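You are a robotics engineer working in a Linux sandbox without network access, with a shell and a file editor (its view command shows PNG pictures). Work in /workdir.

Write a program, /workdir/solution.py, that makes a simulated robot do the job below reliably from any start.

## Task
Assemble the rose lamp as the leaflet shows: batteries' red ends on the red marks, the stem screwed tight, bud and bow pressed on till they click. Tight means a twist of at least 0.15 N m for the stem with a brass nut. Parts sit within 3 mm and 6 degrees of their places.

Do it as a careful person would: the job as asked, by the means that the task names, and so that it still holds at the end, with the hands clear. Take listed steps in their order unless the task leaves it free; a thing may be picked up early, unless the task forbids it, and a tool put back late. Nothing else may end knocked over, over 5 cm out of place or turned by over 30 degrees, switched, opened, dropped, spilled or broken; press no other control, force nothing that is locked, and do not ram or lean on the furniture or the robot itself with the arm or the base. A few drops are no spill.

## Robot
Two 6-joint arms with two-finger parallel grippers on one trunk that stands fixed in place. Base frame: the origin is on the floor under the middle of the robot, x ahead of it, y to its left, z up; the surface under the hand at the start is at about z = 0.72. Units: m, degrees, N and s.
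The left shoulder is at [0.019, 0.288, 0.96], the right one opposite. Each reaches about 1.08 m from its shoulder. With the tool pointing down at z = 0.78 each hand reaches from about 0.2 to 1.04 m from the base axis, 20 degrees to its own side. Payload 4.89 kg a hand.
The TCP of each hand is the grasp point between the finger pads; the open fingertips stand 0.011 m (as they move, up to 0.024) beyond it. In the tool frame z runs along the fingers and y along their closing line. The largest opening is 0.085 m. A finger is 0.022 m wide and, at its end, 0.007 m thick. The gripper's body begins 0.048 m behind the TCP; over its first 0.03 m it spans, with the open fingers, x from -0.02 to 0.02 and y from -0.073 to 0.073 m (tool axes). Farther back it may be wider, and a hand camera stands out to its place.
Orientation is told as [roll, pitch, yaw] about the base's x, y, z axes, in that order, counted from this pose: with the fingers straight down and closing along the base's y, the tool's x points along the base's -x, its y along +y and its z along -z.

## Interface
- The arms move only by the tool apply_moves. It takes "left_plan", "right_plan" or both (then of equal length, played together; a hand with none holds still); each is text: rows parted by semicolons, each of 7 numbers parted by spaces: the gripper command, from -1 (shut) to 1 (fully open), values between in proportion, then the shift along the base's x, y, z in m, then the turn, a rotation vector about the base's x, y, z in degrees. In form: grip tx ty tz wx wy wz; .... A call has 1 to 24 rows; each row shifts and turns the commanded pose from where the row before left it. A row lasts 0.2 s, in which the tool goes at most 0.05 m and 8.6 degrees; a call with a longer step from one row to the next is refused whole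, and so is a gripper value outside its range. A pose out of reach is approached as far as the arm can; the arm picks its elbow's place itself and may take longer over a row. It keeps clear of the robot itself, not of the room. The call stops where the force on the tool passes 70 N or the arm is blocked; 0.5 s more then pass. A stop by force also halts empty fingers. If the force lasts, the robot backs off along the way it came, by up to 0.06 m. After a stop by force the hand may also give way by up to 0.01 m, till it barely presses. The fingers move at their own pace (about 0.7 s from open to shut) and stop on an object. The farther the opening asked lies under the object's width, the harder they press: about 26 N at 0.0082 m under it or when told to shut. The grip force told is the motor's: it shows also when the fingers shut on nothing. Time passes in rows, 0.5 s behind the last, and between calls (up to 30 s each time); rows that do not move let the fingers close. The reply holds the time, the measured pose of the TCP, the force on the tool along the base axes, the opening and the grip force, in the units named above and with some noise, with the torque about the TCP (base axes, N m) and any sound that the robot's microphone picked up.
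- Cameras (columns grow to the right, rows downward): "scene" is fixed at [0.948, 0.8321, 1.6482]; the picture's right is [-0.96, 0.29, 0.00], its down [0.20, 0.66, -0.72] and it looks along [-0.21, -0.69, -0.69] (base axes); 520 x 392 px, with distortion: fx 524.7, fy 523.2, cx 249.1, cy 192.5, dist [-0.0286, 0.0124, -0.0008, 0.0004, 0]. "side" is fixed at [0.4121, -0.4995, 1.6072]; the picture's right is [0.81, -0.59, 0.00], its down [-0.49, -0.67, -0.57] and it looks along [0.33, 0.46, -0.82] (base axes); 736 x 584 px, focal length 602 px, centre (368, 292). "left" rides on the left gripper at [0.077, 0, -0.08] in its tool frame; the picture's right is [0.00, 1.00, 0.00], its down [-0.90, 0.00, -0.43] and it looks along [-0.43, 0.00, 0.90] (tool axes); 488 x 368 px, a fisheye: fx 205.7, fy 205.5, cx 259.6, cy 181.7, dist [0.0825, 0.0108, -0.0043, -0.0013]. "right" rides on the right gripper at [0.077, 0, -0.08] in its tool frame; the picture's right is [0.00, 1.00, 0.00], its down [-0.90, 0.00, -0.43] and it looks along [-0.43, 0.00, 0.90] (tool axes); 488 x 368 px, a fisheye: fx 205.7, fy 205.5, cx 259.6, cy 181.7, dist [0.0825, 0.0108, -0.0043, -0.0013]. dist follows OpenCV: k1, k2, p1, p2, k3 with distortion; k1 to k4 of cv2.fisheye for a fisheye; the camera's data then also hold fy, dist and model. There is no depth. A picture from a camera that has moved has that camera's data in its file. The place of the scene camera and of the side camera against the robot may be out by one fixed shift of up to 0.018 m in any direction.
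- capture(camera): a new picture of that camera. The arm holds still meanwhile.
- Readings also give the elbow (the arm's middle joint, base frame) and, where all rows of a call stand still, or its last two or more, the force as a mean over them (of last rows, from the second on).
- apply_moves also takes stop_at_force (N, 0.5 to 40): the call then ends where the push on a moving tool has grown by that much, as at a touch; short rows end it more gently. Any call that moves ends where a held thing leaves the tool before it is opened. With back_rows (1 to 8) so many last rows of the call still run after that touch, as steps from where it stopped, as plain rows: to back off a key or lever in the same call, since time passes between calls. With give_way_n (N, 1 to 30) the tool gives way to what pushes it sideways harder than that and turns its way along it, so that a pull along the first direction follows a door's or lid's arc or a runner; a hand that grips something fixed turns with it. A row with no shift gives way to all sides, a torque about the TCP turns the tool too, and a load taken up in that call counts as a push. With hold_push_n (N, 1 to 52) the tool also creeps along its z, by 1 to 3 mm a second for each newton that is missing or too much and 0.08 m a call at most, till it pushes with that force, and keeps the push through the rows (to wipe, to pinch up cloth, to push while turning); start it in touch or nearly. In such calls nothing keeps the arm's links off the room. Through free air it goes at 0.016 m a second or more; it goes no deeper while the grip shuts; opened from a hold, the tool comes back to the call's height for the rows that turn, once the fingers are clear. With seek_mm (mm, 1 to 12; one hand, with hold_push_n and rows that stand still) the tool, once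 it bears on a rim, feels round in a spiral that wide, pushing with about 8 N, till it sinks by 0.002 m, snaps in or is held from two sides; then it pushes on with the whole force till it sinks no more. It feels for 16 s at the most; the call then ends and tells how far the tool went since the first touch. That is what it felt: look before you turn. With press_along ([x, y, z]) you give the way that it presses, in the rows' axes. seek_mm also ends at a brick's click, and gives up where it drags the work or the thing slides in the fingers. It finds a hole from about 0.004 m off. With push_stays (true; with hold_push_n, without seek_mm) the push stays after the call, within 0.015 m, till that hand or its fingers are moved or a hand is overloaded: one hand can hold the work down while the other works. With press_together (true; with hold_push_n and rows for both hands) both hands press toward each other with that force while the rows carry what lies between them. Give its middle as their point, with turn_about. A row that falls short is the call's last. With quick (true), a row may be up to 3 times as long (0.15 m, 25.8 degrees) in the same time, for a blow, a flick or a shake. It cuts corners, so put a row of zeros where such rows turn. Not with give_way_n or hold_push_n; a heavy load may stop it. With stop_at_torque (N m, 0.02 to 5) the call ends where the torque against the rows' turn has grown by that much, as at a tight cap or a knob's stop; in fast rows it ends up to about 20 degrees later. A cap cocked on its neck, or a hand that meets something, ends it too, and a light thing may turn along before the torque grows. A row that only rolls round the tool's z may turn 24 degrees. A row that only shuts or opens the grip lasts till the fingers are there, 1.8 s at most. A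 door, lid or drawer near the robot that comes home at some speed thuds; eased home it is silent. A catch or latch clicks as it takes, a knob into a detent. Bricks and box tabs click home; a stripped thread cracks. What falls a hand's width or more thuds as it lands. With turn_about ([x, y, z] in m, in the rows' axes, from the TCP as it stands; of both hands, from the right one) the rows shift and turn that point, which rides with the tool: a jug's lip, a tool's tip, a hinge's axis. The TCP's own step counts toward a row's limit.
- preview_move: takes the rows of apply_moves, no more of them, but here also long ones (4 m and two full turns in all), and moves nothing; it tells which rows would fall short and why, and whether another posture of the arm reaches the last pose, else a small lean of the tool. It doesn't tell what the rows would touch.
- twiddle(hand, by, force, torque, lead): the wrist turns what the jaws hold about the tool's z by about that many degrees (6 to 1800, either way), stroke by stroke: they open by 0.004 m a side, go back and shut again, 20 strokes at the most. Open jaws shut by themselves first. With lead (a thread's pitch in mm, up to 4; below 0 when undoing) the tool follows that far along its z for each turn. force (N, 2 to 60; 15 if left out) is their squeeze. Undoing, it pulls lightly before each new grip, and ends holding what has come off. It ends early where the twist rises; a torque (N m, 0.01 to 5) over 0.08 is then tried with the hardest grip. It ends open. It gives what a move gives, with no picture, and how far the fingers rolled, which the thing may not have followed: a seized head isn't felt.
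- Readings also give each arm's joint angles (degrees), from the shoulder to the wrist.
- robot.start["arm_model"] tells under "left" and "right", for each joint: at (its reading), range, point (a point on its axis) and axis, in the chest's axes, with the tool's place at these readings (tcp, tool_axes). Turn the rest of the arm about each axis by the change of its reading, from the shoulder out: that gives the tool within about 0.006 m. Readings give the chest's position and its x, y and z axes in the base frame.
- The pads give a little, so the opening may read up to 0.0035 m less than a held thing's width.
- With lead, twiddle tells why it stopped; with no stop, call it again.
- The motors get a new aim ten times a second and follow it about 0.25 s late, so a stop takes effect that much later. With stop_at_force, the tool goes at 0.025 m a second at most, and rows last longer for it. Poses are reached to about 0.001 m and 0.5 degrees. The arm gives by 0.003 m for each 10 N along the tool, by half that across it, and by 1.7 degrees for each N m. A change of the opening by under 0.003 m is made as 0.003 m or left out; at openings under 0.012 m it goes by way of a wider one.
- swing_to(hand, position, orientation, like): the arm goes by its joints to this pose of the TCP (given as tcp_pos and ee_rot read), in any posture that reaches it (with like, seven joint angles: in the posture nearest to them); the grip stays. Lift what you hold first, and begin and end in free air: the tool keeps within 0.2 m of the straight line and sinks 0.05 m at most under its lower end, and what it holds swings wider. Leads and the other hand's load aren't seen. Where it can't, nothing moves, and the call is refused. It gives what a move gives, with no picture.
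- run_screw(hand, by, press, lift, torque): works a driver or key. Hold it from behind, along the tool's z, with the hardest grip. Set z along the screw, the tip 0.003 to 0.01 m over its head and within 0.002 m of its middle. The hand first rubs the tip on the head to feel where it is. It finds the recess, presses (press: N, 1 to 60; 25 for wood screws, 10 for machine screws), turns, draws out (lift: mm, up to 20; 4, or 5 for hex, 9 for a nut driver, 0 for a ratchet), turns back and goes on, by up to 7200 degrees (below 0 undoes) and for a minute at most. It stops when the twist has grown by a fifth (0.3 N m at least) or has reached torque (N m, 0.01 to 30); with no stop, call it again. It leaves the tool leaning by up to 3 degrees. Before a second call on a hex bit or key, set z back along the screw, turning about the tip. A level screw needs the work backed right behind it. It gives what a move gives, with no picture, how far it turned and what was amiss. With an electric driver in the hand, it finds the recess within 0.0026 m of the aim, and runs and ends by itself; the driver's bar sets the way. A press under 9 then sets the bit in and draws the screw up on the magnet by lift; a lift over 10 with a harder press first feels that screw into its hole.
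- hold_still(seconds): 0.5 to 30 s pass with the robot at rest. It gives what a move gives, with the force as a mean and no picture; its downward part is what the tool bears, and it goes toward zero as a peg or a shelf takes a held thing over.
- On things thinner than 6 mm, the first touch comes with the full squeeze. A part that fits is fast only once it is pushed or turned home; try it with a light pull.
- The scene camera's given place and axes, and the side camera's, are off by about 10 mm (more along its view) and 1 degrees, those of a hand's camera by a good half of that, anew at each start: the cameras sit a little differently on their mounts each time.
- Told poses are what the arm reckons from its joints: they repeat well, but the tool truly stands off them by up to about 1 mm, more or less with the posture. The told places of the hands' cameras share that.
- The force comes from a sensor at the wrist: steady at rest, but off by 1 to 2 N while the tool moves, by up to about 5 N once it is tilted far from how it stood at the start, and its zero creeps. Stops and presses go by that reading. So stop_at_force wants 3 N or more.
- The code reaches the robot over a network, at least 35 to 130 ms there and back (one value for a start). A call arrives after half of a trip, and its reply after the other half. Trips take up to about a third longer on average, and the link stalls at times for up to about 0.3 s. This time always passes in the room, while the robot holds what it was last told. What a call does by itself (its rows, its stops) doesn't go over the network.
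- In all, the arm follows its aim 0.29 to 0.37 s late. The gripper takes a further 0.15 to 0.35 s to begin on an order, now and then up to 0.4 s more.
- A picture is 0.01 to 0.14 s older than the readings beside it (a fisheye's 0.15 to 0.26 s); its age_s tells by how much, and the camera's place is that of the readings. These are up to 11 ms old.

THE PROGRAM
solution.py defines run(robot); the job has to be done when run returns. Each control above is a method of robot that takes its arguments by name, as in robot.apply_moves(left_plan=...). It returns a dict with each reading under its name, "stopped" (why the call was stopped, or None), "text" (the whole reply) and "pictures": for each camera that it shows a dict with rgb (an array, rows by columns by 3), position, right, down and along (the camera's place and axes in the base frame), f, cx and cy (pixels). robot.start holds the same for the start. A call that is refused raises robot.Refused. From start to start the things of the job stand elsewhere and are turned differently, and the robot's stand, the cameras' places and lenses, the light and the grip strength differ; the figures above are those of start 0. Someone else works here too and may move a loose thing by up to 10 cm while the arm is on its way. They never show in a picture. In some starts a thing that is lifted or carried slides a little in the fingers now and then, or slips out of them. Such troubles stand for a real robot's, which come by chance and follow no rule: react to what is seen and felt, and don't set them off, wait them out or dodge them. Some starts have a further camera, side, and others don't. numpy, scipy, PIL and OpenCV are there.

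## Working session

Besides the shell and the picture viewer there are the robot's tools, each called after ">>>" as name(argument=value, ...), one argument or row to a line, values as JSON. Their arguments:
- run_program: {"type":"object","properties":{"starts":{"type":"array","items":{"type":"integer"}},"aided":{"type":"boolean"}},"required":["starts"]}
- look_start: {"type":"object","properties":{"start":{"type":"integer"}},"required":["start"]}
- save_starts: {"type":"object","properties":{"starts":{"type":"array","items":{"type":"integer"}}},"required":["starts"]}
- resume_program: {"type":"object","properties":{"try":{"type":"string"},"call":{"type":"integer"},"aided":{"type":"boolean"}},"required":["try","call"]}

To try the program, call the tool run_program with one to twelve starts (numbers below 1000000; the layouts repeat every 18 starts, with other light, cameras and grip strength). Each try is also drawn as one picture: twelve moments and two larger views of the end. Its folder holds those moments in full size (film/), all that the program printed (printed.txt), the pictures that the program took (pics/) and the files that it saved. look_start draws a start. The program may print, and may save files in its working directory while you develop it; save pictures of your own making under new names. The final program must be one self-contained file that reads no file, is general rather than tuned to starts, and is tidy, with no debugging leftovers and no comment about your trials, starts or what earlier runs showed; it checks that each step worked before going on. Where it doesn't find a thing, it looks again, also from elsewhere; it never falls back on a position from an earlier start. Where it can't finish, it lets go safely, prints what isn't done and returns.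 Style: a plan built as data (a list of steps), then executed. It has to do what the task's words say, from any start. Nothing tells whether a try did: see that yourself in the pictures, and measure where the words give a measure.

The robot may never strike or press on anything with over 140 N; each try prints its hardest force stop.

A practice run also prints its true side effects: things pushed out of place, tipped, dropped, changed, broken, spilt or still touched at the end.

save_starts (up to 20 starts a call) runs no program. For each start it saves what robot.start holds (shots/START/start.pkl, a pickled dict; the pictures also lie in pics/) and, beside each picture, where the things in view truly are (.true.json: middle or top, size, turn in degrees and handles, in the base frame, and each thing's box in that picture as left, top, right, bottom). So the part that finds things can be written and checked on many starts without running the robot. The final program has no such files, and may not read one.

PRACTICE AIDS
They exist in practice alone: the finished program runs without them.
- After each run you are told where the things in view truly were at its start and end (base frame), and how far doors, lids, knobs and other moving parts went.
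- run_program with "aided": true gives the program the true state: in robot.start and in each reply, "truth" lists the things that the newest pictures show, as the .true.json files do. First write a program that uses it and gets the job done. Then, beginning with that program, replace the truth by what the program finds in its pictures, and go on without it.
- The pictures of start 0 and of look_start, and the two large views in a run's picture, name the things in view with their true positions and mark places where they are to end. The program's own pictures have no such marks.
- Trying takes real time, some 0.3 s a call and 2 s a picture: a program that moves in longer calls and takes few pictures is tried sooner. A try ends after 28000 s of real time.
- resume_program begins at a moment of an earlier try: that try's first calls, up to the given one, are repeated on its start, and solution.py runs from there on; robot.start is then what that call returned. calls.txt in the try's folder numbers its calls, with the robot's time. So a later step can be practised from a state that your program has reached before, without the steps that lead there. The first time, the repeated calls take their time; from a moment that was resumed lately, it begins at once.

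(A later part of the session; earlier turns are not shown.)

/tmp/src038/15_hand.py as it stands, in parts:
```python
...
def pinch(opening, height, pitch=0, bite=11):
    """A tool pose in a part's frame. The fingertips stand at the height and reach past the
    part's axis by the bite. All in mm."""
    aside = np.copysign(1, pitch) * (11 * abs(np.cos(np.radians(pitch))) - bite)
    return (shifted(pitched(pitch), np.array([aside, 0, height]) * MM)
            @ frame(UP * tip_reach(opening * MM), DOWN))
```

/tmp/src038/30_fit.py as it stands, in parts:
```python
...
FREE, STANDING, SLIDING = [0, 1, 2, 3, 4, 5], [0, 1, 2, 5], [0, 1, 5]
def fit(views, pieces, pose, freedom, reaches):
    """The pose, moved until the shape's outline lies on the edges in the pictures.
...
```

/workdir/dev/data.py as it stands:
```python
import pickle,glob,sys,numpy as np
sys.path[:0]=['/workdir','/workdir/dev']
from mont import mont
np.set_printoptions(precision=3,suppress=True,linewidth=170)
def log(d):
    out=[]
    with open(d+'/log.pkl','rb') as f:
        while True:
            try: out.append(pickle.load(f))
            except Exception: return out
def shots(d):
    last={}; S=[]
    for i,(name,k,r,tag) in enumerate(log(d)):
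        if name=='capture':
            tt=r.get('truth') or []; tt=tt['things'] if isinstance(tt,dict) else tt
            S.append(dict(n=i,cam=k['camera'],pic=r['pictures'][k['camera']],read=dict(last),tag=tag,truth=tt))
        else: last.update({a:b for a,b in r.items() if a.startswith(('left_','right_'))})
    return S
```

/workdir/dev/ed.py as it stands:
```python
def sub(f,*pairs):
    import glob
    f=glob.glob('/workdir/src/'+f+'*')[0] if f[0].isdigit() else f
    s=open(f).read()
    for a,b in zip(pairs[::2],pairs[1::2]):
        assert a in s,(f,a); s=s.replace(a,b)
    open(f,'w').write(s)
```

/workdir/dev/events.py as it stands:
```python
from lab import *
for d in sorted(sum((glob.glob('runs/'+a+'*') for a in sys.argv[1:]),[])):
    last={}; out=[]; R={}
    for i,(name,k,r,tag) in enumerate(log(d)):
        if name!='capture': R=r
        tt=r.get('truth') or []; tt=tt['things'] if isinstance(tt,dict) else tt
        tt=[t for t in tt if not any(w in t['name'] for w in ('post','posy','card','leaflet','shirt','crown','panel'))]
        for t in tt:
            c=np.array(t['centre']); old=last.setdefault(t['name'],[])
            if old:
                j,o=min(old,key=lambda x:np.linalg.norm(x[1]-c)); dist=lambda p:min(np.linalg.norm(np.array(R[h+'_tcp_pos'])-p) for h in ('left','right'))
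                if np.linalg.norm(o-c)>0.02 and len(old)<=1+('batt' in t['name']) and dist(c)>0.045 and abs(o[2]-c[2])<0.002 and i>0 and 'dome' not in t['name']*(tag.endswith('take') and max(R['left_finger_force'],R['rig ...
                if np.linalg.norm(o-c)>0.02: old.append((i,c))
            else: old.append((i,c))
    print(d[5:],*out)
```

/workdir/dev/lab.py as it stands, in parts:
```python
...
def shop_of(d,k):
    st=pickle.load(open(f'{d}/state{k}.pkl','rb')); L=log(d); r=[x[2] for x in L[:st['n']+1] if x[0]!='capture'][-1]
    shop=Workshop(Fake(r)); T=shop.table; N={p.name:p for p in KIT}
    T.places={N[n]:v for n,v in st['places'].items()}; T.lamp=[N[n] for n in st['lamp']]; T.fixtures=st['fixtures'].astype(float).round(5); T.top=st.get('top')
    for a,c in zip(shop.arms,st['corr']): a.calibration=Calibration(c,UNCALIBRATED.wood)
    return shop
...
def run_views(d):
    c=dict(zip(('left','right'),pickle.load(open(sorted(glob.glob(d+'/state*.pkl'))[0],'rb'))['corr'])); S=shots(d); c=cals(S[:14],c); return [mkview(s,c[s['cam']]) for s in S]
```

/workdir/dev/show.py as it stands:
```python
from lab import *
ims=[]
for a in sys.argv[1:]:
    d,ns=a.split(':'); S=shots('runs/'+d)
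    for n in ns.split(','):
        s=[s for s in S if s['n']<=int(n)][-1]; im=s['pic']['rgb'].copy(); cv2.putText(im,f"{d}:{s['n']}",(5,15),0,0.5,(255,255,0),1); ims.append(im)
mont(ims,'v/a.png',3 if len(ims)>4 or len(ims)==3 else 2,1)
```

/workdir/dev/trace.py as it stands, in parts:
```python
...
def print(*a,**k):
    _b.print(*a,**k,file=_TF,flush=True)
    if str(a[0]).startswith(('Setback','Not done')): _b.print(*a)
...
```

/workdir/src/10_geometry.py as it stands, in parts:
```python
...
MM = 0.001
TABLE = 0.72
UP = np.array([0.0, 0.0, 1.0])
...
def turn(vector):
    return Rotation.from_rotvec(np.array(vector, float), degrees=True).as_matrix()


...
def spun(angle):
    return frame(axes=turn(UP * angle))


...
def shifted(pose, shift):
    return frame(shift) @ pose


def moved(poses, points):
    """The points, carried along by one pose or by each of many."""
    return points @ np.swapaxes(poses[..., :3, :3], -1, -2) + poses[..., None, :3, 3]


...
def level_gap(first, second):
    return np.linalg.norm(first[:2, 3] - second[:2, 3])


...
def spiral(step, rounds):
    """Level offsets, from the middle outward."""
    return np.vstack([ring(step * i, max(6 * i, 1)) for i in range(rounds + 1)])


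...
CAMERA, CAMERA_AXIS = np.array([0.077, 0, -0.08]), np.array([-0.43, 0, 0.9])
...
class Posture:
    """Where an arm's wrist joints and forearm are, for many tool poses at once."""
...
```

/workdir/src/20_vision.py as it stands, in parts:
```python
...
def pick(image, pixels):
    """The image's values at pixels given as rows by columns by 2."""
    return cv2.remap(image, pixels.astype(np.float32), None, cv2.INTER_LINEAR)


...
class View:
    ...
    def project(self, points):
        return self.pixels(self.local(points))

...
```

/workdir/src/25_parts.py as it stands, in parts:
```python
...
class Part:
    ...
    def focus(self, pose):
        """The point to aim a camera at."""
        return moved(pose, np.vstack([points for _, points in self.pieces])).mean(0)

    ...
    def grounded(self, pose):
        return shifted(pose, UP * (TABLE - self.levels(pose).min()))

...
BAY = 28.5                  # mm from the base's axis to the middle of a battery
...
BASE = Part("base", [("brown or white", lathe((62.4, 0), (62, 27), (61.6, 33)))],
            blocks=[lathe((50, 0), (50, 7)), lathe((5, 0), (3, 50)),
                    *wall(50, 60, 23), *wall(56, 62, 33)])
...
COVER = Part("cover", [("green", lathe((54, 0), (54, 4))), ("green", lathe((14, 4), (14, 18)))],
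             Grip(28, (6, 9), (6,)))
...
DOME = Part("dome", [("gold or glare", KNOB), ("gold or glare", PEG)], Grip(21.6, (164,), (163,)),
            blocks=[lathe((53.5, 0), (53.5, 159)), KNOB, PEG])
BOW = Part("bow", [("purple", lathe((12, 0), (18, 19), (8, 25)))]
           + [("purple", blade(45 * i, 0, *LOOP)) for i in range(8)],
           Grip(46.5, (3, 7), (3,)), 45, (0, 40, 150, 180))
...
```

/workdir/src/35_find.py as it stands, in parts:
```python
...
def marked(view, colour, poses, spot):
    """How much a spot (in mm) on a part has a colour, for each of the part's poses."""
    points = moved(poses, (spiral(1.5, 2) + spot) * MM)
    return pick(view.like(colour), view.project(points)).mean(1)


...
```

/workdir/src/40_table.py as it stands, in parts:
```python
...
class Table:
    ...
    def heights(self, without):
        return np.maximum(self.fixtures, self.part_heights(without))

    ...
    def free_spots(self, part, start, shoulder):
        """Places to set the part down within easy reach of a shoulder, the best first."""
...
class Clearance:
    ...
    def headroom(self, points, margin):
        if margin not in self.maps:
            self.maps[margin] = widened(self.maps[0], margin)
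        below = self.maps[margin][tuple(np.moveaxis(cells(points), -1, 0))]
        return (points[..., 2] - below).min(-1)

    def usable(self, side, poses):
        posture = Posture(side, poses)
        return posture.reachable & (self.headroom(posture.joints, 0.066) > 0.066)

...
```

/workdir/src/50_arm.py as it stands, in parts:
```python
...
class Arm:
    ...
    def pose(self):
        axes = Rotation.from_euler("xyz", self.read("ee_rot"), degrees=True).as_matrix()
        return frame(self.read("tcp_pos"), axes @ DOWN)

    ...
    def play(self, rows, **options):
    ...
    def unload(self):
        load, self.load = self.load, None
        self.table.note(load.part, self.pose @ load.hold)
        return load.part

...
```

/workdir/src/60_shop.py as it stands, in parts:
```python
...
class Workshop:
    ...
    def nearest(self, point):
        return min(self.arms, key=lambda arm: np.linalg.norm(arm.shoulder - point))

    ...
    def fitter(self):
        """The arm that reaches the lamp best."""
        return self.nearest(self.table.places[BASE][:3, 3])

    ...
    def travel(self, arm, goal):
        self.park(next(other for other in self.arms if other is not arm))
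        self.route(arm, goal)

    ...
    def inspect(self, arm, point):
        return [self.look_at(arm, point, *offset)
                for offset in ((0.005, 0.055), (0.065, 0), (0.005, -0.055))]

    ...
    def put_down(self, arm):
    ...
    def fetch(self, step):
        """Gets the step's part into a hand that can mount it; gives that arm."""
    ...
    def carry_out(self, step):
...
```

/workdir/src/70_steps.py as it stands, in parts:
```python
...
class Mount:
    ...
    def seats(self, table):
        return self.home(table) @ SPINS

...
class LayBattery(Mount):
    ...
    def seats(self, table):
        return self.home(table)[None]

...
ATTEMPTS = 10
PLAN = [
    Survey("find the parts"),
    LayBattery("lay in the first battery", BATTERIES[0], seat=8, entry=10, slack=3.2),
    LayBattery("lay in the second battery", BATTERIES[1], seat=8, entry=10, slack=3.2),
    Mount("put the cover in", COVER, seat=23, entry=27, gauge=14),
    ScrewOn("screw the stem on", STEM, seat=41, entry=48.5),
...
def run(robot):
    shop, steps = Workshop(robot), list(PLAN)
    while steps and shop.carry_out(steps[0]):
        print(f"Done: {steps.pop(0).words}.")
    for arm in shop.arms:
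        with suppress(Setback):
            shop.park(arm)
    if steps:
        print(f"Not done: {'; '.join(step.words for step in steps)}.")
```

View /workdir/v/a.png

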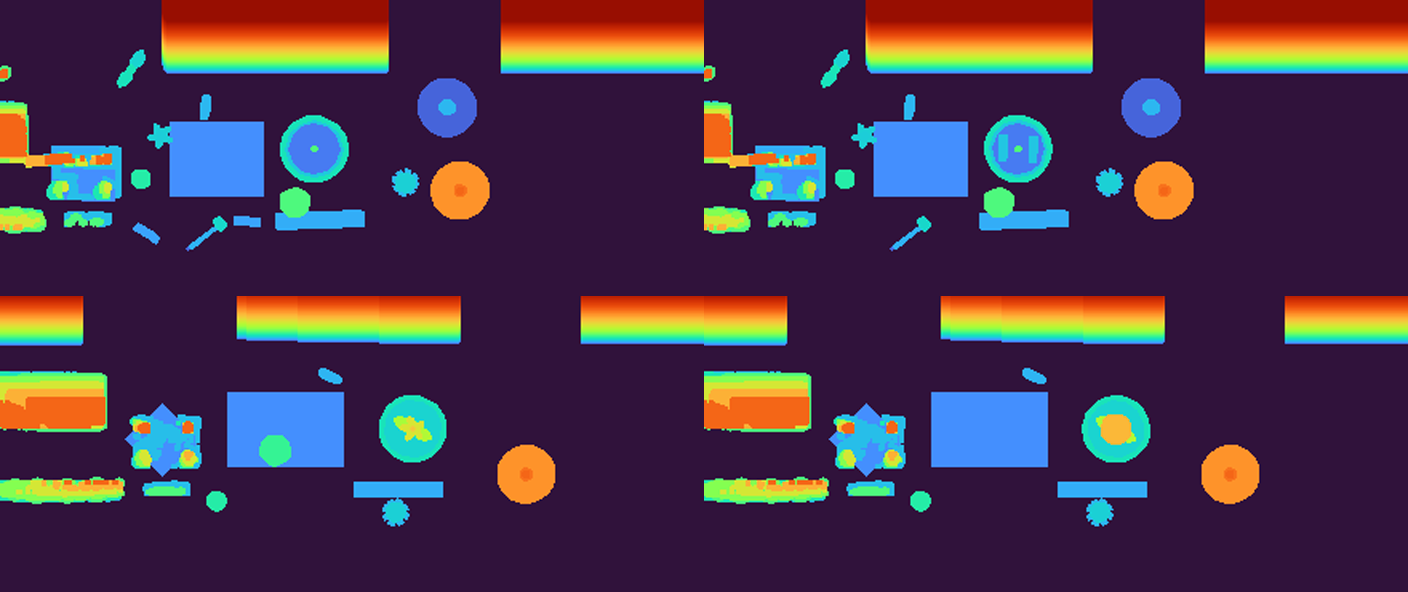

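```bash
cd /workdir && ./py - <<'E'
from lab import *
d='runs/040_start16'; shop=shop_of(d,2); T=shop.table
st=PLAN[2]; P=st.seats(T)@pinch(0,14); print(Posture('left',P).roll,Posture('left',P).span)
import glob
for d in sorted(glob.glob('runs/040_*')):
    A=run_views(d); out=[]
    for v in A:
        if 'sight' in v.s['tag'] and v.s['n']<pickle.load(open(d+'/state2.pkl','rb'))['n'] and 'secure' not in v.s['tag']:
            base=fit([v],BASE.pieces,shop_of(d,0).table.places[BASE],SLIDING,(8,5,3,3))
            angles = np.arange(-180, 180, 0.5)
            poses = np.array([base @ spun(angle) for angle in angles])
            crosses, squares = (marked(v, "red", poses, spot) for spot in ((30, -9, 8), (18, -BAY, 10)))
            crosses, squares = crosses + np.roll(crosses, 360), squares + np.roll(squares, 360)
            br=marked(v, "brown", poses, (-16, -BAY, 16)); sc=crosses*squares*br; i=sc.argmax()
            out.append('%d:%.2f(%.1f %.1f %.1f)'%(v.s['n'],sc[i],crosses[i],squares[i],br[i]))
    print(d,*out)
E
./py dev/show.py 040_start16:65,68; W=190 ./tl 040_start1 "Done: screw" "Done: tighten"
```

```text
[167.269] [0.656]
runs/040_start1 62:2.01(1.0 2.0 1.0) 86:1.99(1.0 1.9 1.0) 109:1.71(0.9 2.0 1.0) 112:1.75(0.9 2.0 1.0) 137:2.39(1.2 2.0 1.0)
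runs/040_start11 62:2.03(1.0 2.0 1.0) 86:2.84(1.4 2.0 1.0) 115:2.61(1.4 1.8 1.0) 118:2.78(1.5 1.8 1.0) 174:2.62(1.4 1.8 1.0)
runs/040_start12 62:1.97(1.0 2.0 1.0) 116:1.45(0.8 1.9 1.0) 143:1.85(1.0 1.8 1.0) 146:2.03(1.1 1.8 1.0) 166:1.49(0.9 1.7 1.0) 200:1.20(0.7 1.6 1.0)
runs/040_start13 62:2.43(1.2 2.0 1.0) 125:2.53(1.3 2.0 1.0) 152:2.03(1.2 1.7 1.0) 155:1.96(1.2 1.6 1.0) 182:1.82(1.1 1.7 1.0)
runs/040_start16 65:0.38(0.2 1.6 1.0) 68:0.84(0.5 1.7 1.0) 94:2.04(1.1 1.9 1.0) 121:1.75(1.0 1.8 1.0) 127:0.91(0.6 1.6 1.0) 151:0.52(0.4 1.5 1.0)
runs/040_start17 62:2.19(1.1 2.0 1.0) 86:2.29(1.2 2.0 1.0) 115:2.22(1.3 1.7 1.0) 118:2.25(1.3 1.7 1.0) 144:1.51(1.0 1.5 1.0)
runs/040_start2 62:2.37(1.2 2.0 1.0) 92:2.38(1.2 2.0 1.0) 119:2.19(1.3 1.7 1.0) 122:2.18(1.3 1.7 1.0) 147:2.02(1.1 1.9 1.0)
runs/040_start5 62:1.60(0.9 1.9 1.0) 91:2.56(1.3 2.0 1.0) 121:1.74(0.9 2.0 1.0) 124:1.78(0.9 2.0 1.0) 153:1.90(1.0 2.0 1.0) 182:1.97(1.0 2.0 1.0) 241:1.68(1.0 1.7 1.0)
runs/040_start6 62:2.10(1.1 2.0 1.0) 126:2.32(1.2 2.0 1.0) 154:1.71(0.9 2.0 1.0) 157:1.73(0.9 2.0 1.0) 182:1.73(0.9 2.0 1.0)
runs/040_start9 62:1.61(0.9 1.8 1.0) 119:1.90(1.0 2.0 1.0) 146:1.84(0.9 2.0 1.0) 149:1.77(0.9 2.0 1.0) 173:1.99(1.0 2.0 1.0)
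Done: screw the stem on.
 308 sight cover [ 0.7815 -0.03 0.7525] tilt 0 | err [ 0.5 -1. 0.5] 0 cam [-0. 0. 0.27] a 0.87
 315 feel False [-0.5 0.5 -1.4] [-0.2 0.2 0.5]
[8:0.01][2:0.04][2:0.02][2:0.03][2:0.02][2:0.03][2:0.03][2:0.02][2:0.04][2:0.09][2:0.13][2:0.15][2:0.18][2:0.23][2:0.20][2:0.22][2:0.16][2:0.19][2:0.14]Setback at 'tighten the stem': the bas
 366 sight cover [ 0.7824 -0.0294 0.7525] tilt 0 | err [ 0.4 -0.4 0.5] 0 cam [ 0. -0. 0.27] a 0.90
 373 feel False [-0.3 -0.1 -0.7] [-0.2 0.4 0.5]
[8:-0.00][2:0.15][2:0.17][2:0.13][2:0.09][2:0.04][2:0.03][2:-0.01][2:0.09][2:0.14][2:0.22][2:0.18][2:0.21][2:0.18][2:0.22]Setback at 'tighten the stem': the base turns along with the nut.
 416 sight cover [ 0.783 -0.0301 0.7525] tilt 0 | err [ 1. -1.1 0.5] 0 cam [0. 0. 0.27] a 0.90
 423 feel False [-0. 0.5 -0.8] [-0.2 0.4 0.4]
[8:-0.01][2:0.18][2:0.27][2:0.19] 444 sight cover [ 0.7834 -0.0298 0.7525] tilt 0 | err [ 0.4 -0.8 0.5] 0 cam [0. 0. 0.27] a 0.88
 451 feel True [0.2 0.2 6.7] [ 0.2 -0.4 1. ]
 452 secure True excess -0.3
Done: tighten the stem.
```

View /workdir/v/a.png

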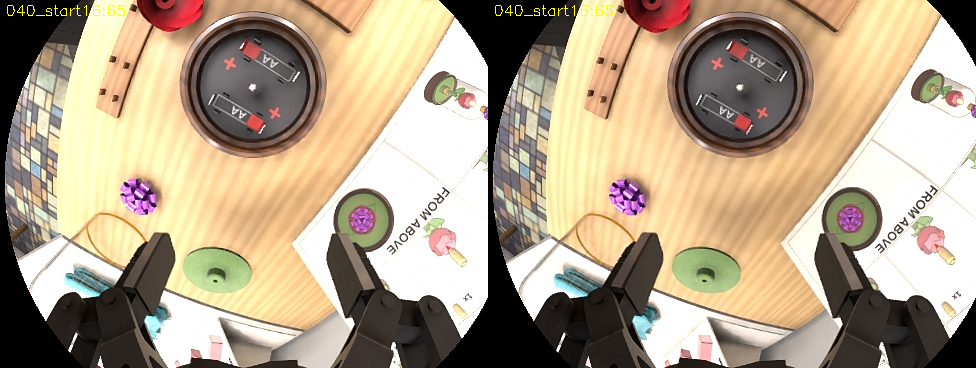

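```bash
cd /workdir && ./py - <<'E'
from lab import *
import glob
for d in sorted(glob.glob('runs/040_*')):
    A=run_views(d); v=[v for v in A if 'sight' in v.s['tag']][0]
    base=fit([v],BASE.pieces,shop_of(d,0).table.places[BASE],SLIDING,(8,5,3,3)); base[:3,:3]=shop_of(d,1).table.places[BASE][:3,:3]
    out=[]
    for spot in ((30,-9,8),(-30,9,8),(18,-BAY,10),(30,9,8),(-16,-BAY,16)):
        out.append(pick(v.tones,v.project(moved(base,(spiral(1.0,1)+spot)*MM))[None])[0].mean(0)[:3].round(2))
    print(d[5:],*out)
for d in sorted(glob.glob('runs/040_*')+glob.glob('runs/039_*')):
    L=log(d); F=[(x[2].get('right_ft_force'),x[2].get('right_finger_force')) for x in L if x[0]=='apply_moves' and 'turn_about' in x[1]]
    if F: print(d[5:],len(F),'grip',F[0][1],'fz',[round(f[0][2]) for f in F][:45:2],'side',[round(np.hypot(*f[0][:2])) for f in F][:45:2])
E
```

```text
040_start1 [ 0.68 -0.24 -0.56] [ 0.58 -0.25 -0.4 ] [ 0.74 -0.26 -0.79] [-0.14 -0.33 -0.81] [-0.17 -0.33 -0.53]
040_start11 [ 0.6  -0.23 -0.38] [ 0.64 -0.23 -0.49] [ 0.78 -0.31 -0.77] [-0.15 -0.33 -0.53] [-0.19 -0.31 -0.82]
040_start12 [ 0.56 -0.24 -0.34] [ 0.67 -0.23 -0.61] [ 0.77 -0.29 -0.76] [-0.16 -0.32 -0.53] [-0.17 -0.33 -0.91]
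040_start13 [ 0.6  -0.24 -0.41] [ 0.7  -0.21 -0.56] [ 0.87 -0.26 -0.86] [-0.17 -0.33 -0.55] [-0.15 -0.35 -0.98]
040_start16 [ 0.46 -0.24 -0.41] [ 0.39 -0.25 -0.33] [ 0.8  -0.27 -0.81] [-0.18 -0.31 -0.57] [-0.18 -0.33 -0.73]
040_start17 [ 0.59 -0.24 -0.37] [ 0.67 -0.21 -0.51] [ 0.83 -0.27 -0.8 ] [-0.16 -0.33 -0.5 ] [-0.15 -0.34 -0.9 ]
040_start2 [ 0.6  -0.24 -0.42] [ 0.68 -0.23 -0.59] [ 0.81 -0.28 -0.84] [-0.16 -0.33 -0.55] [-0.15 -0.32 -0.94]
040_start5 [ 0.6  -0.25 -0.47] [ 0.57 -0.24 -0.33] [ 0.71 -0.3  -0.67] [-0.16 -0.33 -0.72] [-0.16 -0.33 -0.53]
040_start6 [ 0.68 -0.23 -0.59] [ 0.57 -0.24 -0.31] [ 0.78 -0.28 -0.78] [-0.15 -0.34 -0.81] [-0.16 -0.34 -0.58]
040_start9 [ 0.62 -0.23 -0.5 ] [ 0.57 -0.24 -0.34] [ 0.66 -0.29 -0.66] [-0.15 -0.33 -0.8 ] [-0.15 -0.33 -0.57]
039_start10 32 grip 29.9 fz [9, 8, 9, 9, 8, 6, 6, 4, 4, 5, 8, 5, 6, 5, 5, 4] side [4, 3, 3, 3, 3, 2, 2, 1, 1, 1, 4, 2, 2, 2, 1, 1]
039_start11 13 grip 43.1 fz [8, 8, 8, 8, 8, 8, 8] side [3, 3, 3, 3, 2, 2, 2]
039_start12 23 grip 44.0 fz [10, 10, 9, 9, 10, 9, 7, 7, 7, 7, 9, 9] side [2, 2, 2, 3, 2, 2, 3, 2, 1, 2, 2, 2]
039_start14 13 grip 30.2 fz [8, 9, 9, 9, 8, 6, 7] side [0, 1, 2, 2, 2, 1, 1]
039_start15 13 grip 28.0 fz [10, 9, 10, 10, 8, 9, 9] side [2, 3, 3, 1, 1, 1, 2]
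039_start16 11 grip 27.9 fz [0, 0, 0, 0, 0, 0] side [1, 2, 2, 2, 1, 1]
039_start3 11 grip 40.7 fz [9, 8, 8, 8, 8, 7] side [2, 3, 3, 1, 2, 2]
039_start4 18 grip 27.9 fz [6, 7, 8, 6, 6, 5, 5, 6, 6] side [3, 3, 2, 0, 1, 1, 1, 2, 2]
039_start7 30 grip 33.0 fz [10, 9, 10, 10, 10, 8, 6, 6, 6, 4, 9, 7, 7, 7, 6] side [3, 2, 1, 2, 2, 1, 1, 4, 1, 2, 2, 2, 1, 0, 1]
039_start9 28 grip 38.2 fz [10, 9, 6, 6, 5, 5, 5, 5, 11, 9, 9, 7, 7, 6] side [2, 2, 2, 1, 2, 2, 1, 1, 3, 3, 2, 3, 3, 1]
040_start1 35 grip 26.7 fz [10, 10, 9, 9, 9, 7, 7, 8, 8, 10, 9, 7, 7, 6, 6, 6, 12, 10] side [3, 4, 3, 2, 3, 3, 3, 1, 1, 3, 2, 3, 2, 2, 3, 2, 3, 2]
040_start11 10 grip 42.8 fz [8, 8, 7, 7, 8] side [3, 3, 3, 2, 1]
040_start12 16 grip 43.6 fz [10, 9, 9, 9, 9, 9, 9, 7] side [2, 1, 3, 1, 2, 2, 2, 1]
040_start13 14 grip 28.2 fz [9, 9, 8, 9, 8, 8, 6] side [3, 3, 2, 1, 2, 2, 2]
040_start17 12 grip 41.7 fz [12, 11, 11, 10, 11, 11] side [3, 4, 3, 3, 4, 2]
040_start2 13 grip 26.9 fz [9, 9, 9, 9, 7, 6, 6] side [2, 3, 2, 1, 3, 2, 3]
040_start5 10 grip 30.7 fz [10, 10, 9, 10, 10] side [2, 2, 2, 2, 3]
040_start6 4 grip 32.1 fz [0, 0] side [1, 1]
040_start9 4 grip 37.2 fz [10, 10] side [2, 3]
```

```bash
cd /workdir && W=170 ./tl 040_start11 "Done: tighten" "Done: slide the leaf"; W=170 X='==' ./tl 040_start11 "Done: slide the red" "Done: slide the pink";  W=170 ./tl 040_start11 "Done: press the bud" "Done: put the dome"; W=170 ./tl 040_start5 "Done: lay in the first" "Done: lay in the sec"; ./py dev/events.py 040
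```

```text
Done: tighten the stem.
 445 locate leaf sleeve [0.7902 0.0958 0.7466] tilt 0 | err [-0.8 -0.2 -0.4] 0
 445 grasp left relay lean 0 tilt 0 open 0.030 roll 48 cost 0.02
 455 took 0.0137 seen-hold [-0.6 -0. -0. ]
 463 feel False [-0.2 0.2 0.3] [0.2 0.1 1.1]
 464 feel True [-0.1 0.2 9.5] [ 0.5 -0.9 1.6]
 466 put [ 0.783 -0.036 0.824] tilt 0
 478 locate leaf sleeve [ 0.7844 -0.0357 0.737 ] tilt 0 | err [ 0.4 -0.7 0. ] 0
 478 grasp right direct tilt 0 open 0.030 roll -90 cost 0.07
 490 took 0.0137 seen-hold [-0.5 0.9 0. ]
 493 sight cover [ 0.8769 -0.1031 0.752 ] tilt 0 | err [-1.1 -1.1 0. ] 0 cam [ 0. -0. 0.28] a 0.59 drift [-0.6 -0. 0. ] 
 500 feel True [-0.1 0.7 73. ] [-0.3 -0.1 1.1]
 505 feel True [-0.1 -0. 72.6] [-0.5 -0.5 0.6]
 510 feel True [ 0.3 -0.1 73.3] [-0.2 -0.5 1.1]
 515 feel True [-0.3 0.3 73. ] [-0.4 0.2 1. ]
 520 feel True [ 0.2 -0.4 72.1] [0.4 0.1 0.6]
 525 feel True [ 0.5 -0. 62.3] [-0.3 0.9 0.7]
 530 feel True [-0.2 0.1 62.2] [-0.6 0.5 0.5]
 535 sight cover [ 0.8754 -0.103 0.752 ] tilt 0 | err [-1.6 -1. 0. ] 0 cam [ 0. -0. 0.3] a 0.61
 543 feel True [-0.3 0. 37.2] [-0.7 0.3 1.3]
 547 secure False excess -7.8
Setback at 'slide the leaf sleeve on': the leaf sleeve is not home.
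 550 sight cover [ 0.8744 -0.1033 0.752 ] tilt 0 | err [-1.6 -1.3 0. ] 0 cam [ 0. -0. 0.28] a 0.56
 559 feel True [0.7 0.1 4.7] [-0.3 0.2 2.6]
 560 secure True excess -2.3
Done: slide the leaf sleeve on.
Done: slide the red cup on.
 758 locate pink cup [0.7085 0.0782 0.7392] tilt 0 | err [-0.5 0.2 0.2] 0
 758 grasp right direct tilt 0 open 0.051 roll -5 cost 0.00
 773 took 0.0351 seen-hold [-0.7 -0.3 -0. ]
 776 sight cover [ 0.8709 -0.1047 0.752 ] tilt 0 | err [-1.1 -1.7 0. ] 0 cam [-0. 0. 0.29] a 0.51 drift [-2.4 -0.3 -0. ] 
 held pink cup [ 0.8957 -0.1772 0.9162] tilt 0 | err [ 0.7 -0.2 -2.8] 0
Setback at 'slide the pink cup on': the pink cup has slid in the fingers.
 784 feel False [ 0.4 -0.4 0.6] [-0.8 1. 0.5]
 785 feel True [ 0.8 -0.3 7.1] [-0.6 1.3 1.3]
 787 put [ 0.901 -0.238 0.837] tilt 0
 796 locate pink cup [ 0.9008 -0.2379 0.7392] tilt 0 | err [-0.2 -0.9 0.2] 0
 796 grasp right direct tilt 0 open 0.051 roll 33 cost 0.01
 809 took 0.0331 seen-hold [-0.2 -0. 0. ]
 812 sight cover [ 0.871 -0.1044 0.752 ] tilt 0 | err [-1. -1.4 0. ] 0 cam [-0. 0. 0.29] a 0.53 drift [ 0.2 0. -0. ] 
 held pink cup [ 0.9097 -0.171 0.9147] tilt 0 | err [-0.3 -1. 0.7] 0
 820 feel True [ 0.8 -0.2 16.7] [0.2 1.5 0.9]
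 825 feel True [ 0.3 0.3 16.4] [ 0.5 1. -0.4]
 827 feel True [ 0.2 0. 17.2] [0. 1.2 0.9]
 832 feel True [ 0.4 -0.3 17.6] [-0.2 1.2 0.9]
 837 feel True [ 0.4 0.1 17.8] [0.1 0.9 1. ]
 842 feel True [ 0.1 -0.5 17.9] [-0.6 1.3 1.3]
 847 feel True [ 0.4 0.4 16.2] [ 0.3 2.2 -0.3]
 852 sight cover [ 0.8698 -0.1047 0.752 ] tilt 0 | err [-2.2 -1.7 0. ] 0 cam [-0. 0. 0.31] a 0.61
 860 feel True [0.1 0.7 6.5] [-0.5 0.9 1.3]
 861 secure True excess -0.5
Done: slide the pink cup on.
Done: press the bud on.
 1043 locate dome [ 0.7563 -0.3181 0.813 ] tilt 0 | err [ 0.3 -1.1 0. ] 0
 1043 grasp right direct tilt 10 open 0.038 roll 6 cost 0.00
 1056 took 0.0218 seen-hold [-0.4 -0.6 -0.1]
Setback at 'put the dome on': the dome slipped out of the fingers.
 1076 locate dome [ 0.7563 -0.318 0.813 ] tilt 0 | err [ 0.3 -1. 0. ] 0
 1076 grasp right direct tilt 10 open 0.038 roll -4 cost 0.00
 1089 took 0.0211 seen-hold [-0.4 0.2 -0.1]
 1093 sight cover [ 0.8705 -0.1039 0.752 ] tilt 0 | err [-1.5 -0.9 0. ] 0 cam [-0.06 -0.02 0.35] a 0.45 drift [ 0. -0.6 0. ] 
 1106 feel True [ 0.9 -0.3 9.3] [0.5 1.2 0.9]
 1111 sight dome [ 0.8706 -0.1043 0.8403] tilt 0 | err [-0.4 -1.3 0.3] 0 cam [-0. 0. 0.36] a 0.72
 1118 feel True [0.7 0. 6.8] [0.1 0.6 0.7]
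 1119 secure True excess -0.2
Done: put the dome on.
Done: lay in the first battery.
 124 sight base [ 0.7628 -0.0308 0.745 ] tilt 0 | err [-0.2 0.2 0. ] 0 cam [-0. -0.01 0.22] a 0.66
 133 locate second battery [ 0.6891 -0.0463 0.7267] tilt 0 | err [ 0.1 0.7 -0.3] 67 yaw -104.4/-104.0
 133 grasp left relay lean 0 tilt 20 open 0.018 roll 69 cost 0.64
Setback at 'lay in the second battery': the fingers did not close well on the second battery.
 153 sight base [ 0.7633 -0.0302 0.745 ] tilt 0 | err [-0.7 0.8 0. ] 0 cam [0.01 0. 0.22] a 0.68
 162 locate second battery [ 0.6898 -0.0435 0.7267] tilt 0 | err [-0.2 1.5 -0.3] 67 yaw -102.8/-103.0
 162 grasp left relay lean 0 tilt 30 open 0.018 roll 63 cost 0.64
Setback at 'lay in the second battery': the fingers did not close well on the second battery.
 182 sight base [ 0.7634 -0.03 0.745 ] tilt 0 | err [-0.6 1. 0. ] 0 cam [0. 0. 0.22] a 0.75
 191 locate second battery [ 0.6772 -0.0381 0.7267] tilt 0 | err [-0.8 0.9 -0.3] 78 yaw -62.5/-63.0
 191 grasp right relay lean 0 tilt 0 open 0.066 roll -6 cost 0.20
 203 took 0.0499 seen-hold [-1.3 -0. 0. ]
 211 feel False [-0. 0.4 0.4] [-0.3 0.9 0.8]
 212 feel True [ 0.3 0.2 10.5] [0.4 0.1 1.9]
 214 put [ 0.682 -0.121 0.813] tilt 0
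 223 locate second battery [ 0.685 -0.1202 0.7267] tilt 0 | err [ 0. 0.8 -0.3] 56 yaw -75.1/-75.0
 223 grasp left direct tilt 0 open 0.030 roll 44 cost 0.02
 238 took 0.014 seen-hold [-1. 0. 0.]
 241 sight base [ 0.7633 -0.0309 0.745 ] tilt 0 | err [-0.7 0.1 0. ] 0 cam [-0. 0.01 0.22] a 0.70 drift [-0.4 0.1 0. ] 
 251 feel True [0.1 0.1 8.7] [ 0.3 -0.5 1. ]
 256 sight base [ 0.7633 -0.0295 0.745 ] tilt 0 | err [-0.7 0.5 0. ] 0 cam [ 0. -0.01 0.22] a 0.83
 265 feel True [ 0.6 -0.2 7. ] [ 0.4 -0.3 1.5]
 266 secure True excess -0.0
 269 sight base [ 0.7633 -0.0298 0.745 ] tilt 0 | err [-0.7 0.2 0. ] 0 cam [ 0. -0.01 0.22] a 0.83
Done: lay in the second battery.
040_start1 lear dome@453 locate d=0.41>0.47 by 0.08;
040_start11
040_start12
040_start13
040_start16
040_start17
040_start2
040_start5
040_start6
040_start9 lear dome@568 locate d=0.28>0.35 by 0.10;
```

```bash
cd /workdir && ./py - <<'E'
from ed import sub
sub('20','''    "pink": [''','''    "reddish": [(4, 0, 0, -0.9)],
    "pink": [''')
sub('35','''(marked(view, "red", poses, spot) for''','''(marked(view, "reddish", poses, spot) for''')
sub('70','''        seats, rise = self.seats(table), max(self.rise(table) - self.part.height, 0) + 0.03
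''','''        seats = np.concatenate([self.seats(table) @ spun(flip) for flip in (0, 180)])
        rise = max(self.rise(table) - self.part.height, 0) + 0.03
''','''        for _ in range(20):
            arm.play([[0, 0, 0, 0, 0, -1.5]]''','''        for _ in range(12):
            arm.play([[0, 0, 0, 0, 0, -1.5]]''','(twists > self.torque / 2).sum() > 8','(twists > self.torque / 2).sum() > 6',
'for _ in range(10)) and self.secure','for _ in range(16)) and self.secure','up to a sixth of a turn','up to a tenth of a turn','for i in range(5))','for i in range(4))')
E
grep -n -A3 "slipped" runs/03[3-9]*/trace.txt runs/040*/trace.txt | grep -v ">>" | cut -c1-170; ls runs | sed 's/_start.*//' | uniq -c | tail -9
```

```text
runs/033_start11/trace.txt:33:Setback at 'put the cover in': the cover slipped out of the fingers.
runs/033_start11/trace.txt-34-    204 locate cover [ 0.8957 -0.2506  0.729 ] tilt 0 | err [ 0.7 -1.6  0. ] true tilt 0
runs/033_start11/trace.txt-35-    204 grasp right direct tilt 0 open 0.044 roll -73 cost 0.05
runs/033_start11/trace.txt-36-    216 took 0.0269 seen-hold [-1.  -0.1 -0. ]
--
runs/037_start6/trace.txt:8:Setback at 'lay in the first battery': the first battery slipped out of the fingers.
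runs/037_start6/trace.txt-9-    99 sight base [ 0.7512 -0.0009  0.745 ] tilt 0 | err [0.2 0.1 0. ] true tilt 0 yaw -69.2/-69.0 cam [-0.    0.    0.19] a 0.67
runs/037_start6/trace.txt-10-    108 locate first battery [ 0.6602 -0.0413  0.7267] tilt 0 | err [ 0.2 -0.3 -0.3] true tilt 93 yaw 134.3/134.0
runs/037_start6/trace.txt-11-    108 grasp left direct tilt 0 open 0.018 roll 18 cost 0.60
--
runs/038_start11/trace.txt:46:Setback at 'screw the stem on': the stem slipped out of the fingers.
runs/038_start11/trace.txt-47-    257 locate stem [0.8039 0.2151 0.7339] tilt 88 | err [-0.1 -0.9 -0.1] true tilt 88
runs/038_start11/trace.txt-48-    257 grasp left relay lean 0 tilt 28 open 0.023 roll 35 cost 2.96
runs/038_start11/trace.txt-49-    269 took 0.0066 seen-hold [0.5 0.2 0.3]
--
runs/038_start4/trace.txt:17:Setback at 'lay in the first battery': the first battery slipped out of the fingers.
runs/038_start4/trace.txt-18-    140 sight base [ 0.8307 -0.0825  0.745 ] tilt 0 | err [0.7 0.5 0. ] true tilt 0 yaw 73.4/73.0 cam [0.   0.   0.21] a 0.76
runs/038_start4/trace.txt-19-    158 locate first battery [ 0.882  -0.1808  0.7267] tilt 0 | err [ 1.   0.2 -0.3] true tilt 23 yaw -149.8/-150.0
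runs/038_start4/trace.txt-20-    158 grasp right direct tilt 0 open 0.030 roll -23 cost 0.20
--
runs/038_start7/trace.txt:44:Setback at 'screw the stem on': the stem slipped out of the fingers.
runs/038_start7/trace.txt-45-    267 locate stem [0.759  0.0713 0.7391] tilt 99 | err [-0.  -0.7  0.1] true tilt 98
runs/038_start7/trace.txt-46-    267 grasp right relay lean 0 tilt 41 open 0.015 roll -152 cost 0.21
runs/038_start7/trace.txt-47-    282 took 0.0066 seen-hold [ 2.7 -0.7 -1.9]
--
runs/038_start7/trace.txt:105:Setback at 'slide the calyx on': the calyx slipped out of the fingers.
runs/038_start7/trace.txt-106-    629 locate calyx [0.8648 0.0573 0.7285] tilt 9 | err [ 1.8 -1.7 -0.5] true tilt 7
runs/038_start7/trace.txt-107-    629 grasp left relay lean 0 tilt 6 open 0.062 roll 21 cost 0.00
runs/038_start7/trace.txt:109:Setback at 'slide the calyx on': the calyx slipped out of the fingers.
runs/038_start7/trace.txt-110-    651 locate calyx [0.8643 0.0506 0.7284] tilt 8 | err [ 1.3 -1.4 -0.6] true tilt 7
runs/038_start7/trace.txt-111-    651 grasp left relay lean 0 tilt 11 open 0.062 roll 45 cost 0.22
runs/038_start7/trace.txt-112-Setback at 'slide the calyx on': the fingers did not close well on the calyx.
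--
runs/039_start14/trace.txt:51:Setback at 'screw the stem on': the stem slipped out of the fingers.
runs/039_start14/trace.txt-52-    301 locate stem [0.9277 0.2324 0.7284] tilt 98 | err [-0.3  0.4 -0.6] true tilt 98
runs/039_start14/trace.txt-53-    301 grasp left relay lean 98 tilt 7 open 0.023 roll -100 cost 0.29
runs/039_start14/trace.txt-54-    313 took 0.0067 seen-hold [-0.5 -0.2 -0.1]
--
runs/039_start3/trace.txt:8:Setback at 'lay in the first battery': the first battery slipped out of the fingers.
runs/039_start3/trace.txt-9-    94 sight base [ 0.8206 -0.0082  0.745 ] tilt 0 | err [0.6 1.8 0. ] true tilt 0 yaw 71.3/-109.0 cam [0.   0.   0.22] a 0.65
runs/039_start3/trace.txt-10-    112 locate first battery [ 0.7115 -0.1595  0.7267] tilt 0 | err [ 0.5  0.5 -0.3] true tilt 1 yaw 75.2/75.0
runs/039_start3/trace.txt-11-    112 grasp left relay lean 0 tilt 20 open 0.030 roll 77 cost 0.26
--
runs/039_start3/trace.txt:14:Setback at 'lay in the first battery': the first battery slipped out of the fingers.
runs/039_start3/trace.txt-15-    134 sight base [ 0.8203 -0.0082  0.745 ] tilt 0 | err [0.3 1.8 0. ] true tilt 0 yaw 71.7/-109.0 cam [0.   0.   0.22] a 0.66
runs/039_start3/trace.txt-16-    152 locate first battery [ 0.7144 -0.1533  0.7267] tilt 0 | err [ 0.4  0.7 -0.3] true tilt 4 yaw 74.2/74.0
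runs/039_start3/trace.txt-17-    152 grasp left relay lean 0 tilt 10 open 0.030 roll 76 cost 0.25
--
runs/039_start3/trace.txt:184:Setback at 'put the dome on': the dome slipped out of the fingers.
runs/039_start3/trace.txt-185-    979 locate dome [ 0.7291 -0.2718  0.813 ] tilt 0 | err [1.1 1.2 0. ] true tilt 0
runs/039_start3/trace.txt-186-    979 grasp right direct tilt 10 open 0.038 roll 0 cost 0.00
runs/039_start3/trace.txt-187-    992 took 0.0218 seen-hold [0.5 0.2 0.1]
--
runs/039_start4/trace.txt:40:Setback at 'put the cover in': the cover slipped out of the fingers.
runs/039_start4/trace.txt-41-    255 locate cover [ 0.9643 -0.3053  0.729 ] tilt 0 | err [ 0.3 -0.3  0. ] true tilt 0
runs/039_start4/trace.txt-42-    255 grasp right direct tilt 0 open 0.044 roll -2 cost 0.00
runs/039_start4/trace.txt-43-    267 took 0.0275 seen-hold [-0.8 -0.   0. ]
--
runs/040_start11/trace.txt:210:Setback at 'put the dome on': the dome slipped out of the fingers.
runs/040_start11/trace.txt-211-    1076 locate dome [ 0.7563 -0.318   0.813 ] tilt 0 | err [ 0.3 -1.   0. ] true tilt 0
runs/040_start11/trace.txt-212-    1076 grasp right direct tilt 10 open 0.038 roll -4 cost 0.00
runs/040_start11/trace.txt-213-    1089 took 0.0211 seen-hold [-0.4  0.2 -0.1]
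      1 032
      3 033
      2 034
      1 035
      6 036
      5 037
      6 038
     12 039
     10 040
```

```bash
cd /workdir && ./py - <<'E'
from ed import sub
sub('40','''        self.maps = {0: table.heights(without)}
''','''        self.maps = {0: table.heights(without)}
        self.dome = None if DOME in table.lamp else table.places.get(DOME)
''','''        """Whether the arm may pass briskly through each pose with what it holds."""
        airy = self.usable(arm.side, poses)
        points = moved(poses[airy], arm.points)
        airy[airy] = (self.headroom(points, 0.018) > 0.012) & (points[..., 2].min(1) > TABLE + 0.055)
        return airy
''','''        """Whether the arm may pass briskly through each pose with what it holds.

        The tall dome may have been moved since it was seen, so an empty hand gives it a wide berth.
        """
        airy = self.usable(arm.side, poses)
        points, floor = moved(poses[airy], arm.points), 0.055
        if self.dome is not None and not arm.load:
            near = np.linalg.norm(points[..., :2] - self.dome[:2, 3], axis=-1) < 0.15
            floor = np.where(near, DOME.height, floor)
        airy[airy] = (self.headroom(points, 0.018) > 0.012) & (points[..., 2] > TABLE + floor).all(1)
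        return airy
''')
E
cat > dev/drop.py <<'E'

class _Drop:
    def __init__(s,step,drop): s.step,s.drop,s.words=step,drop,'drop '+step.part.name
    def do(s,shop):
        arm=shop.fetch(s.step)
        if not s.drop: return shop.put_down(arm)
        rng=shop.chance; part=s.step.part
        spots=shop.table.free_spots(part,arm.pose[:3,3],shop.fitter.shoulder); spot=spots[rng.integers(6)]
        h=rng.uniform(0.07,0.16); d=turn(UP*rng.uniform(0,360))[:,0]*0.012
        goal=shifted(arm.pose,spot+UP*(TABLE+h)-(arm.pose@arm.load.hold)[:3,3]-2*d)
        shop.travel(arm,goal); arm.unload(); arm.grip=0.085
        arm.play([[*d,*rng.uniform(-4,4,3)]]*3+[[0]*6]*6)
        shop.table.places[part]=part.grounded(shop.table.places[part]); print('DROPPED from',round(h,2))
def _run(robot):
    shop=Workshop(robot); shop.chance=np.random.default_rng(int(abs(robot.start['left_tcp_pos'][0])*1e4)); steps=[PLAN[i] for i in _WHICH]
    PLAN[1:]=[_Drop(s,k<_N) for s in steps for k in range(_N+1)]; bad=set()
    global ATTEMPTS; ATTEMPTS=4
    for st in PLAN:
        if st.words in bad: continue
        if not shop.carry_out(st): bad.add(st.words); print('Not done',st.words)
_WHICH=(6,7,8,9,12); _N=2
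E
./mk dev/drop.py; ./py - <<'E'
from lab import *
for d in sorted(glob.glob('runs/040_*'))[:10]:
    shop=shop_of(d,0); T=shop.table; out=[]
    def trav(arm,pose): out.append(((moved(pose,CAMERA)[0]-pt)*100).round().astype(int).tolist())
    shop.travel=trav
    for a in shop.arms: a.look=lambda:None
    for p in (COVER,BOW):
        pt=p.focus(T.places[p]); out.append('%s %.2f'%(p.name,level_gap(T.places[p],T.places[DOME]))); shop.inspect(shop.nearest(pt),pt)
    print(d[9:],*out)
E
```

```text
start1 cover 0.16 [1, -5, 20] [-6, -2, 20] [-2, 5, 17] bow 0.14 [2, -5, 20] [-6, -2, 20] [-2, 5, 17]
start11 cover 0.15 [1, -5, 23] [-6, -1, 20] [-2, 5, 23] bow 0.15 [1, -5, 20] [-6, -2, 20] [-2, 5, 17]
start12 cover 0.16 [0, -6, 20] [-6, -1, 20] [-1, 5, 20] bow 0.15 [0, -6, 20] [-6, -1, 20] [-1, 5, 20]
start13 cover 0.20 [0, -6, 17] [-6, -1, 20] [-1, 5, 17] bow 0.25 [2, -5, 17] [-6, -3, 17] [-3, 4, 17]
start16 cover 0.16 [1, -5, 20] [-6, -2, 20] [-2, 5, 20] bow 0.10 [5, -4, 20] [-6, -3, 23] [-3, 5, 20]
start17 cover 0.13 [0, -6, 20] [-3, -1, 20] [-1, 5, 20] bow 0.17 [2, -5, 20] [-6, -2, 17] [-3, 5, 17]
start2 cover 0.20 [1, -5, 20] [-6, -2, 20] [-2, 5, 17] bow 0.19 [0, -6, 17] [-6, -1, 20] [-1, 5, 17]
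start5 cover 0.14 [1, -5, 20] [-6, -1, 23] [-2, 5, 20] bow 0.11 [2, -5, 29] [-6, -3, 20] [-3, 5, 20]
start6 cover 0.19 [1, -5, 20] [-6, -2, 20] [-2, 5, 17] bow 0.15 [2, -5, 20] [-6, -3, 20] [-3, 5, 17]
start9 cover 0.17 [0, -6, 20] [-6, -1, 20] [-1, 5, 17] bow 0.19 [-1, -5, 17] [-6, 0, 20] [0, 6, 17]
```

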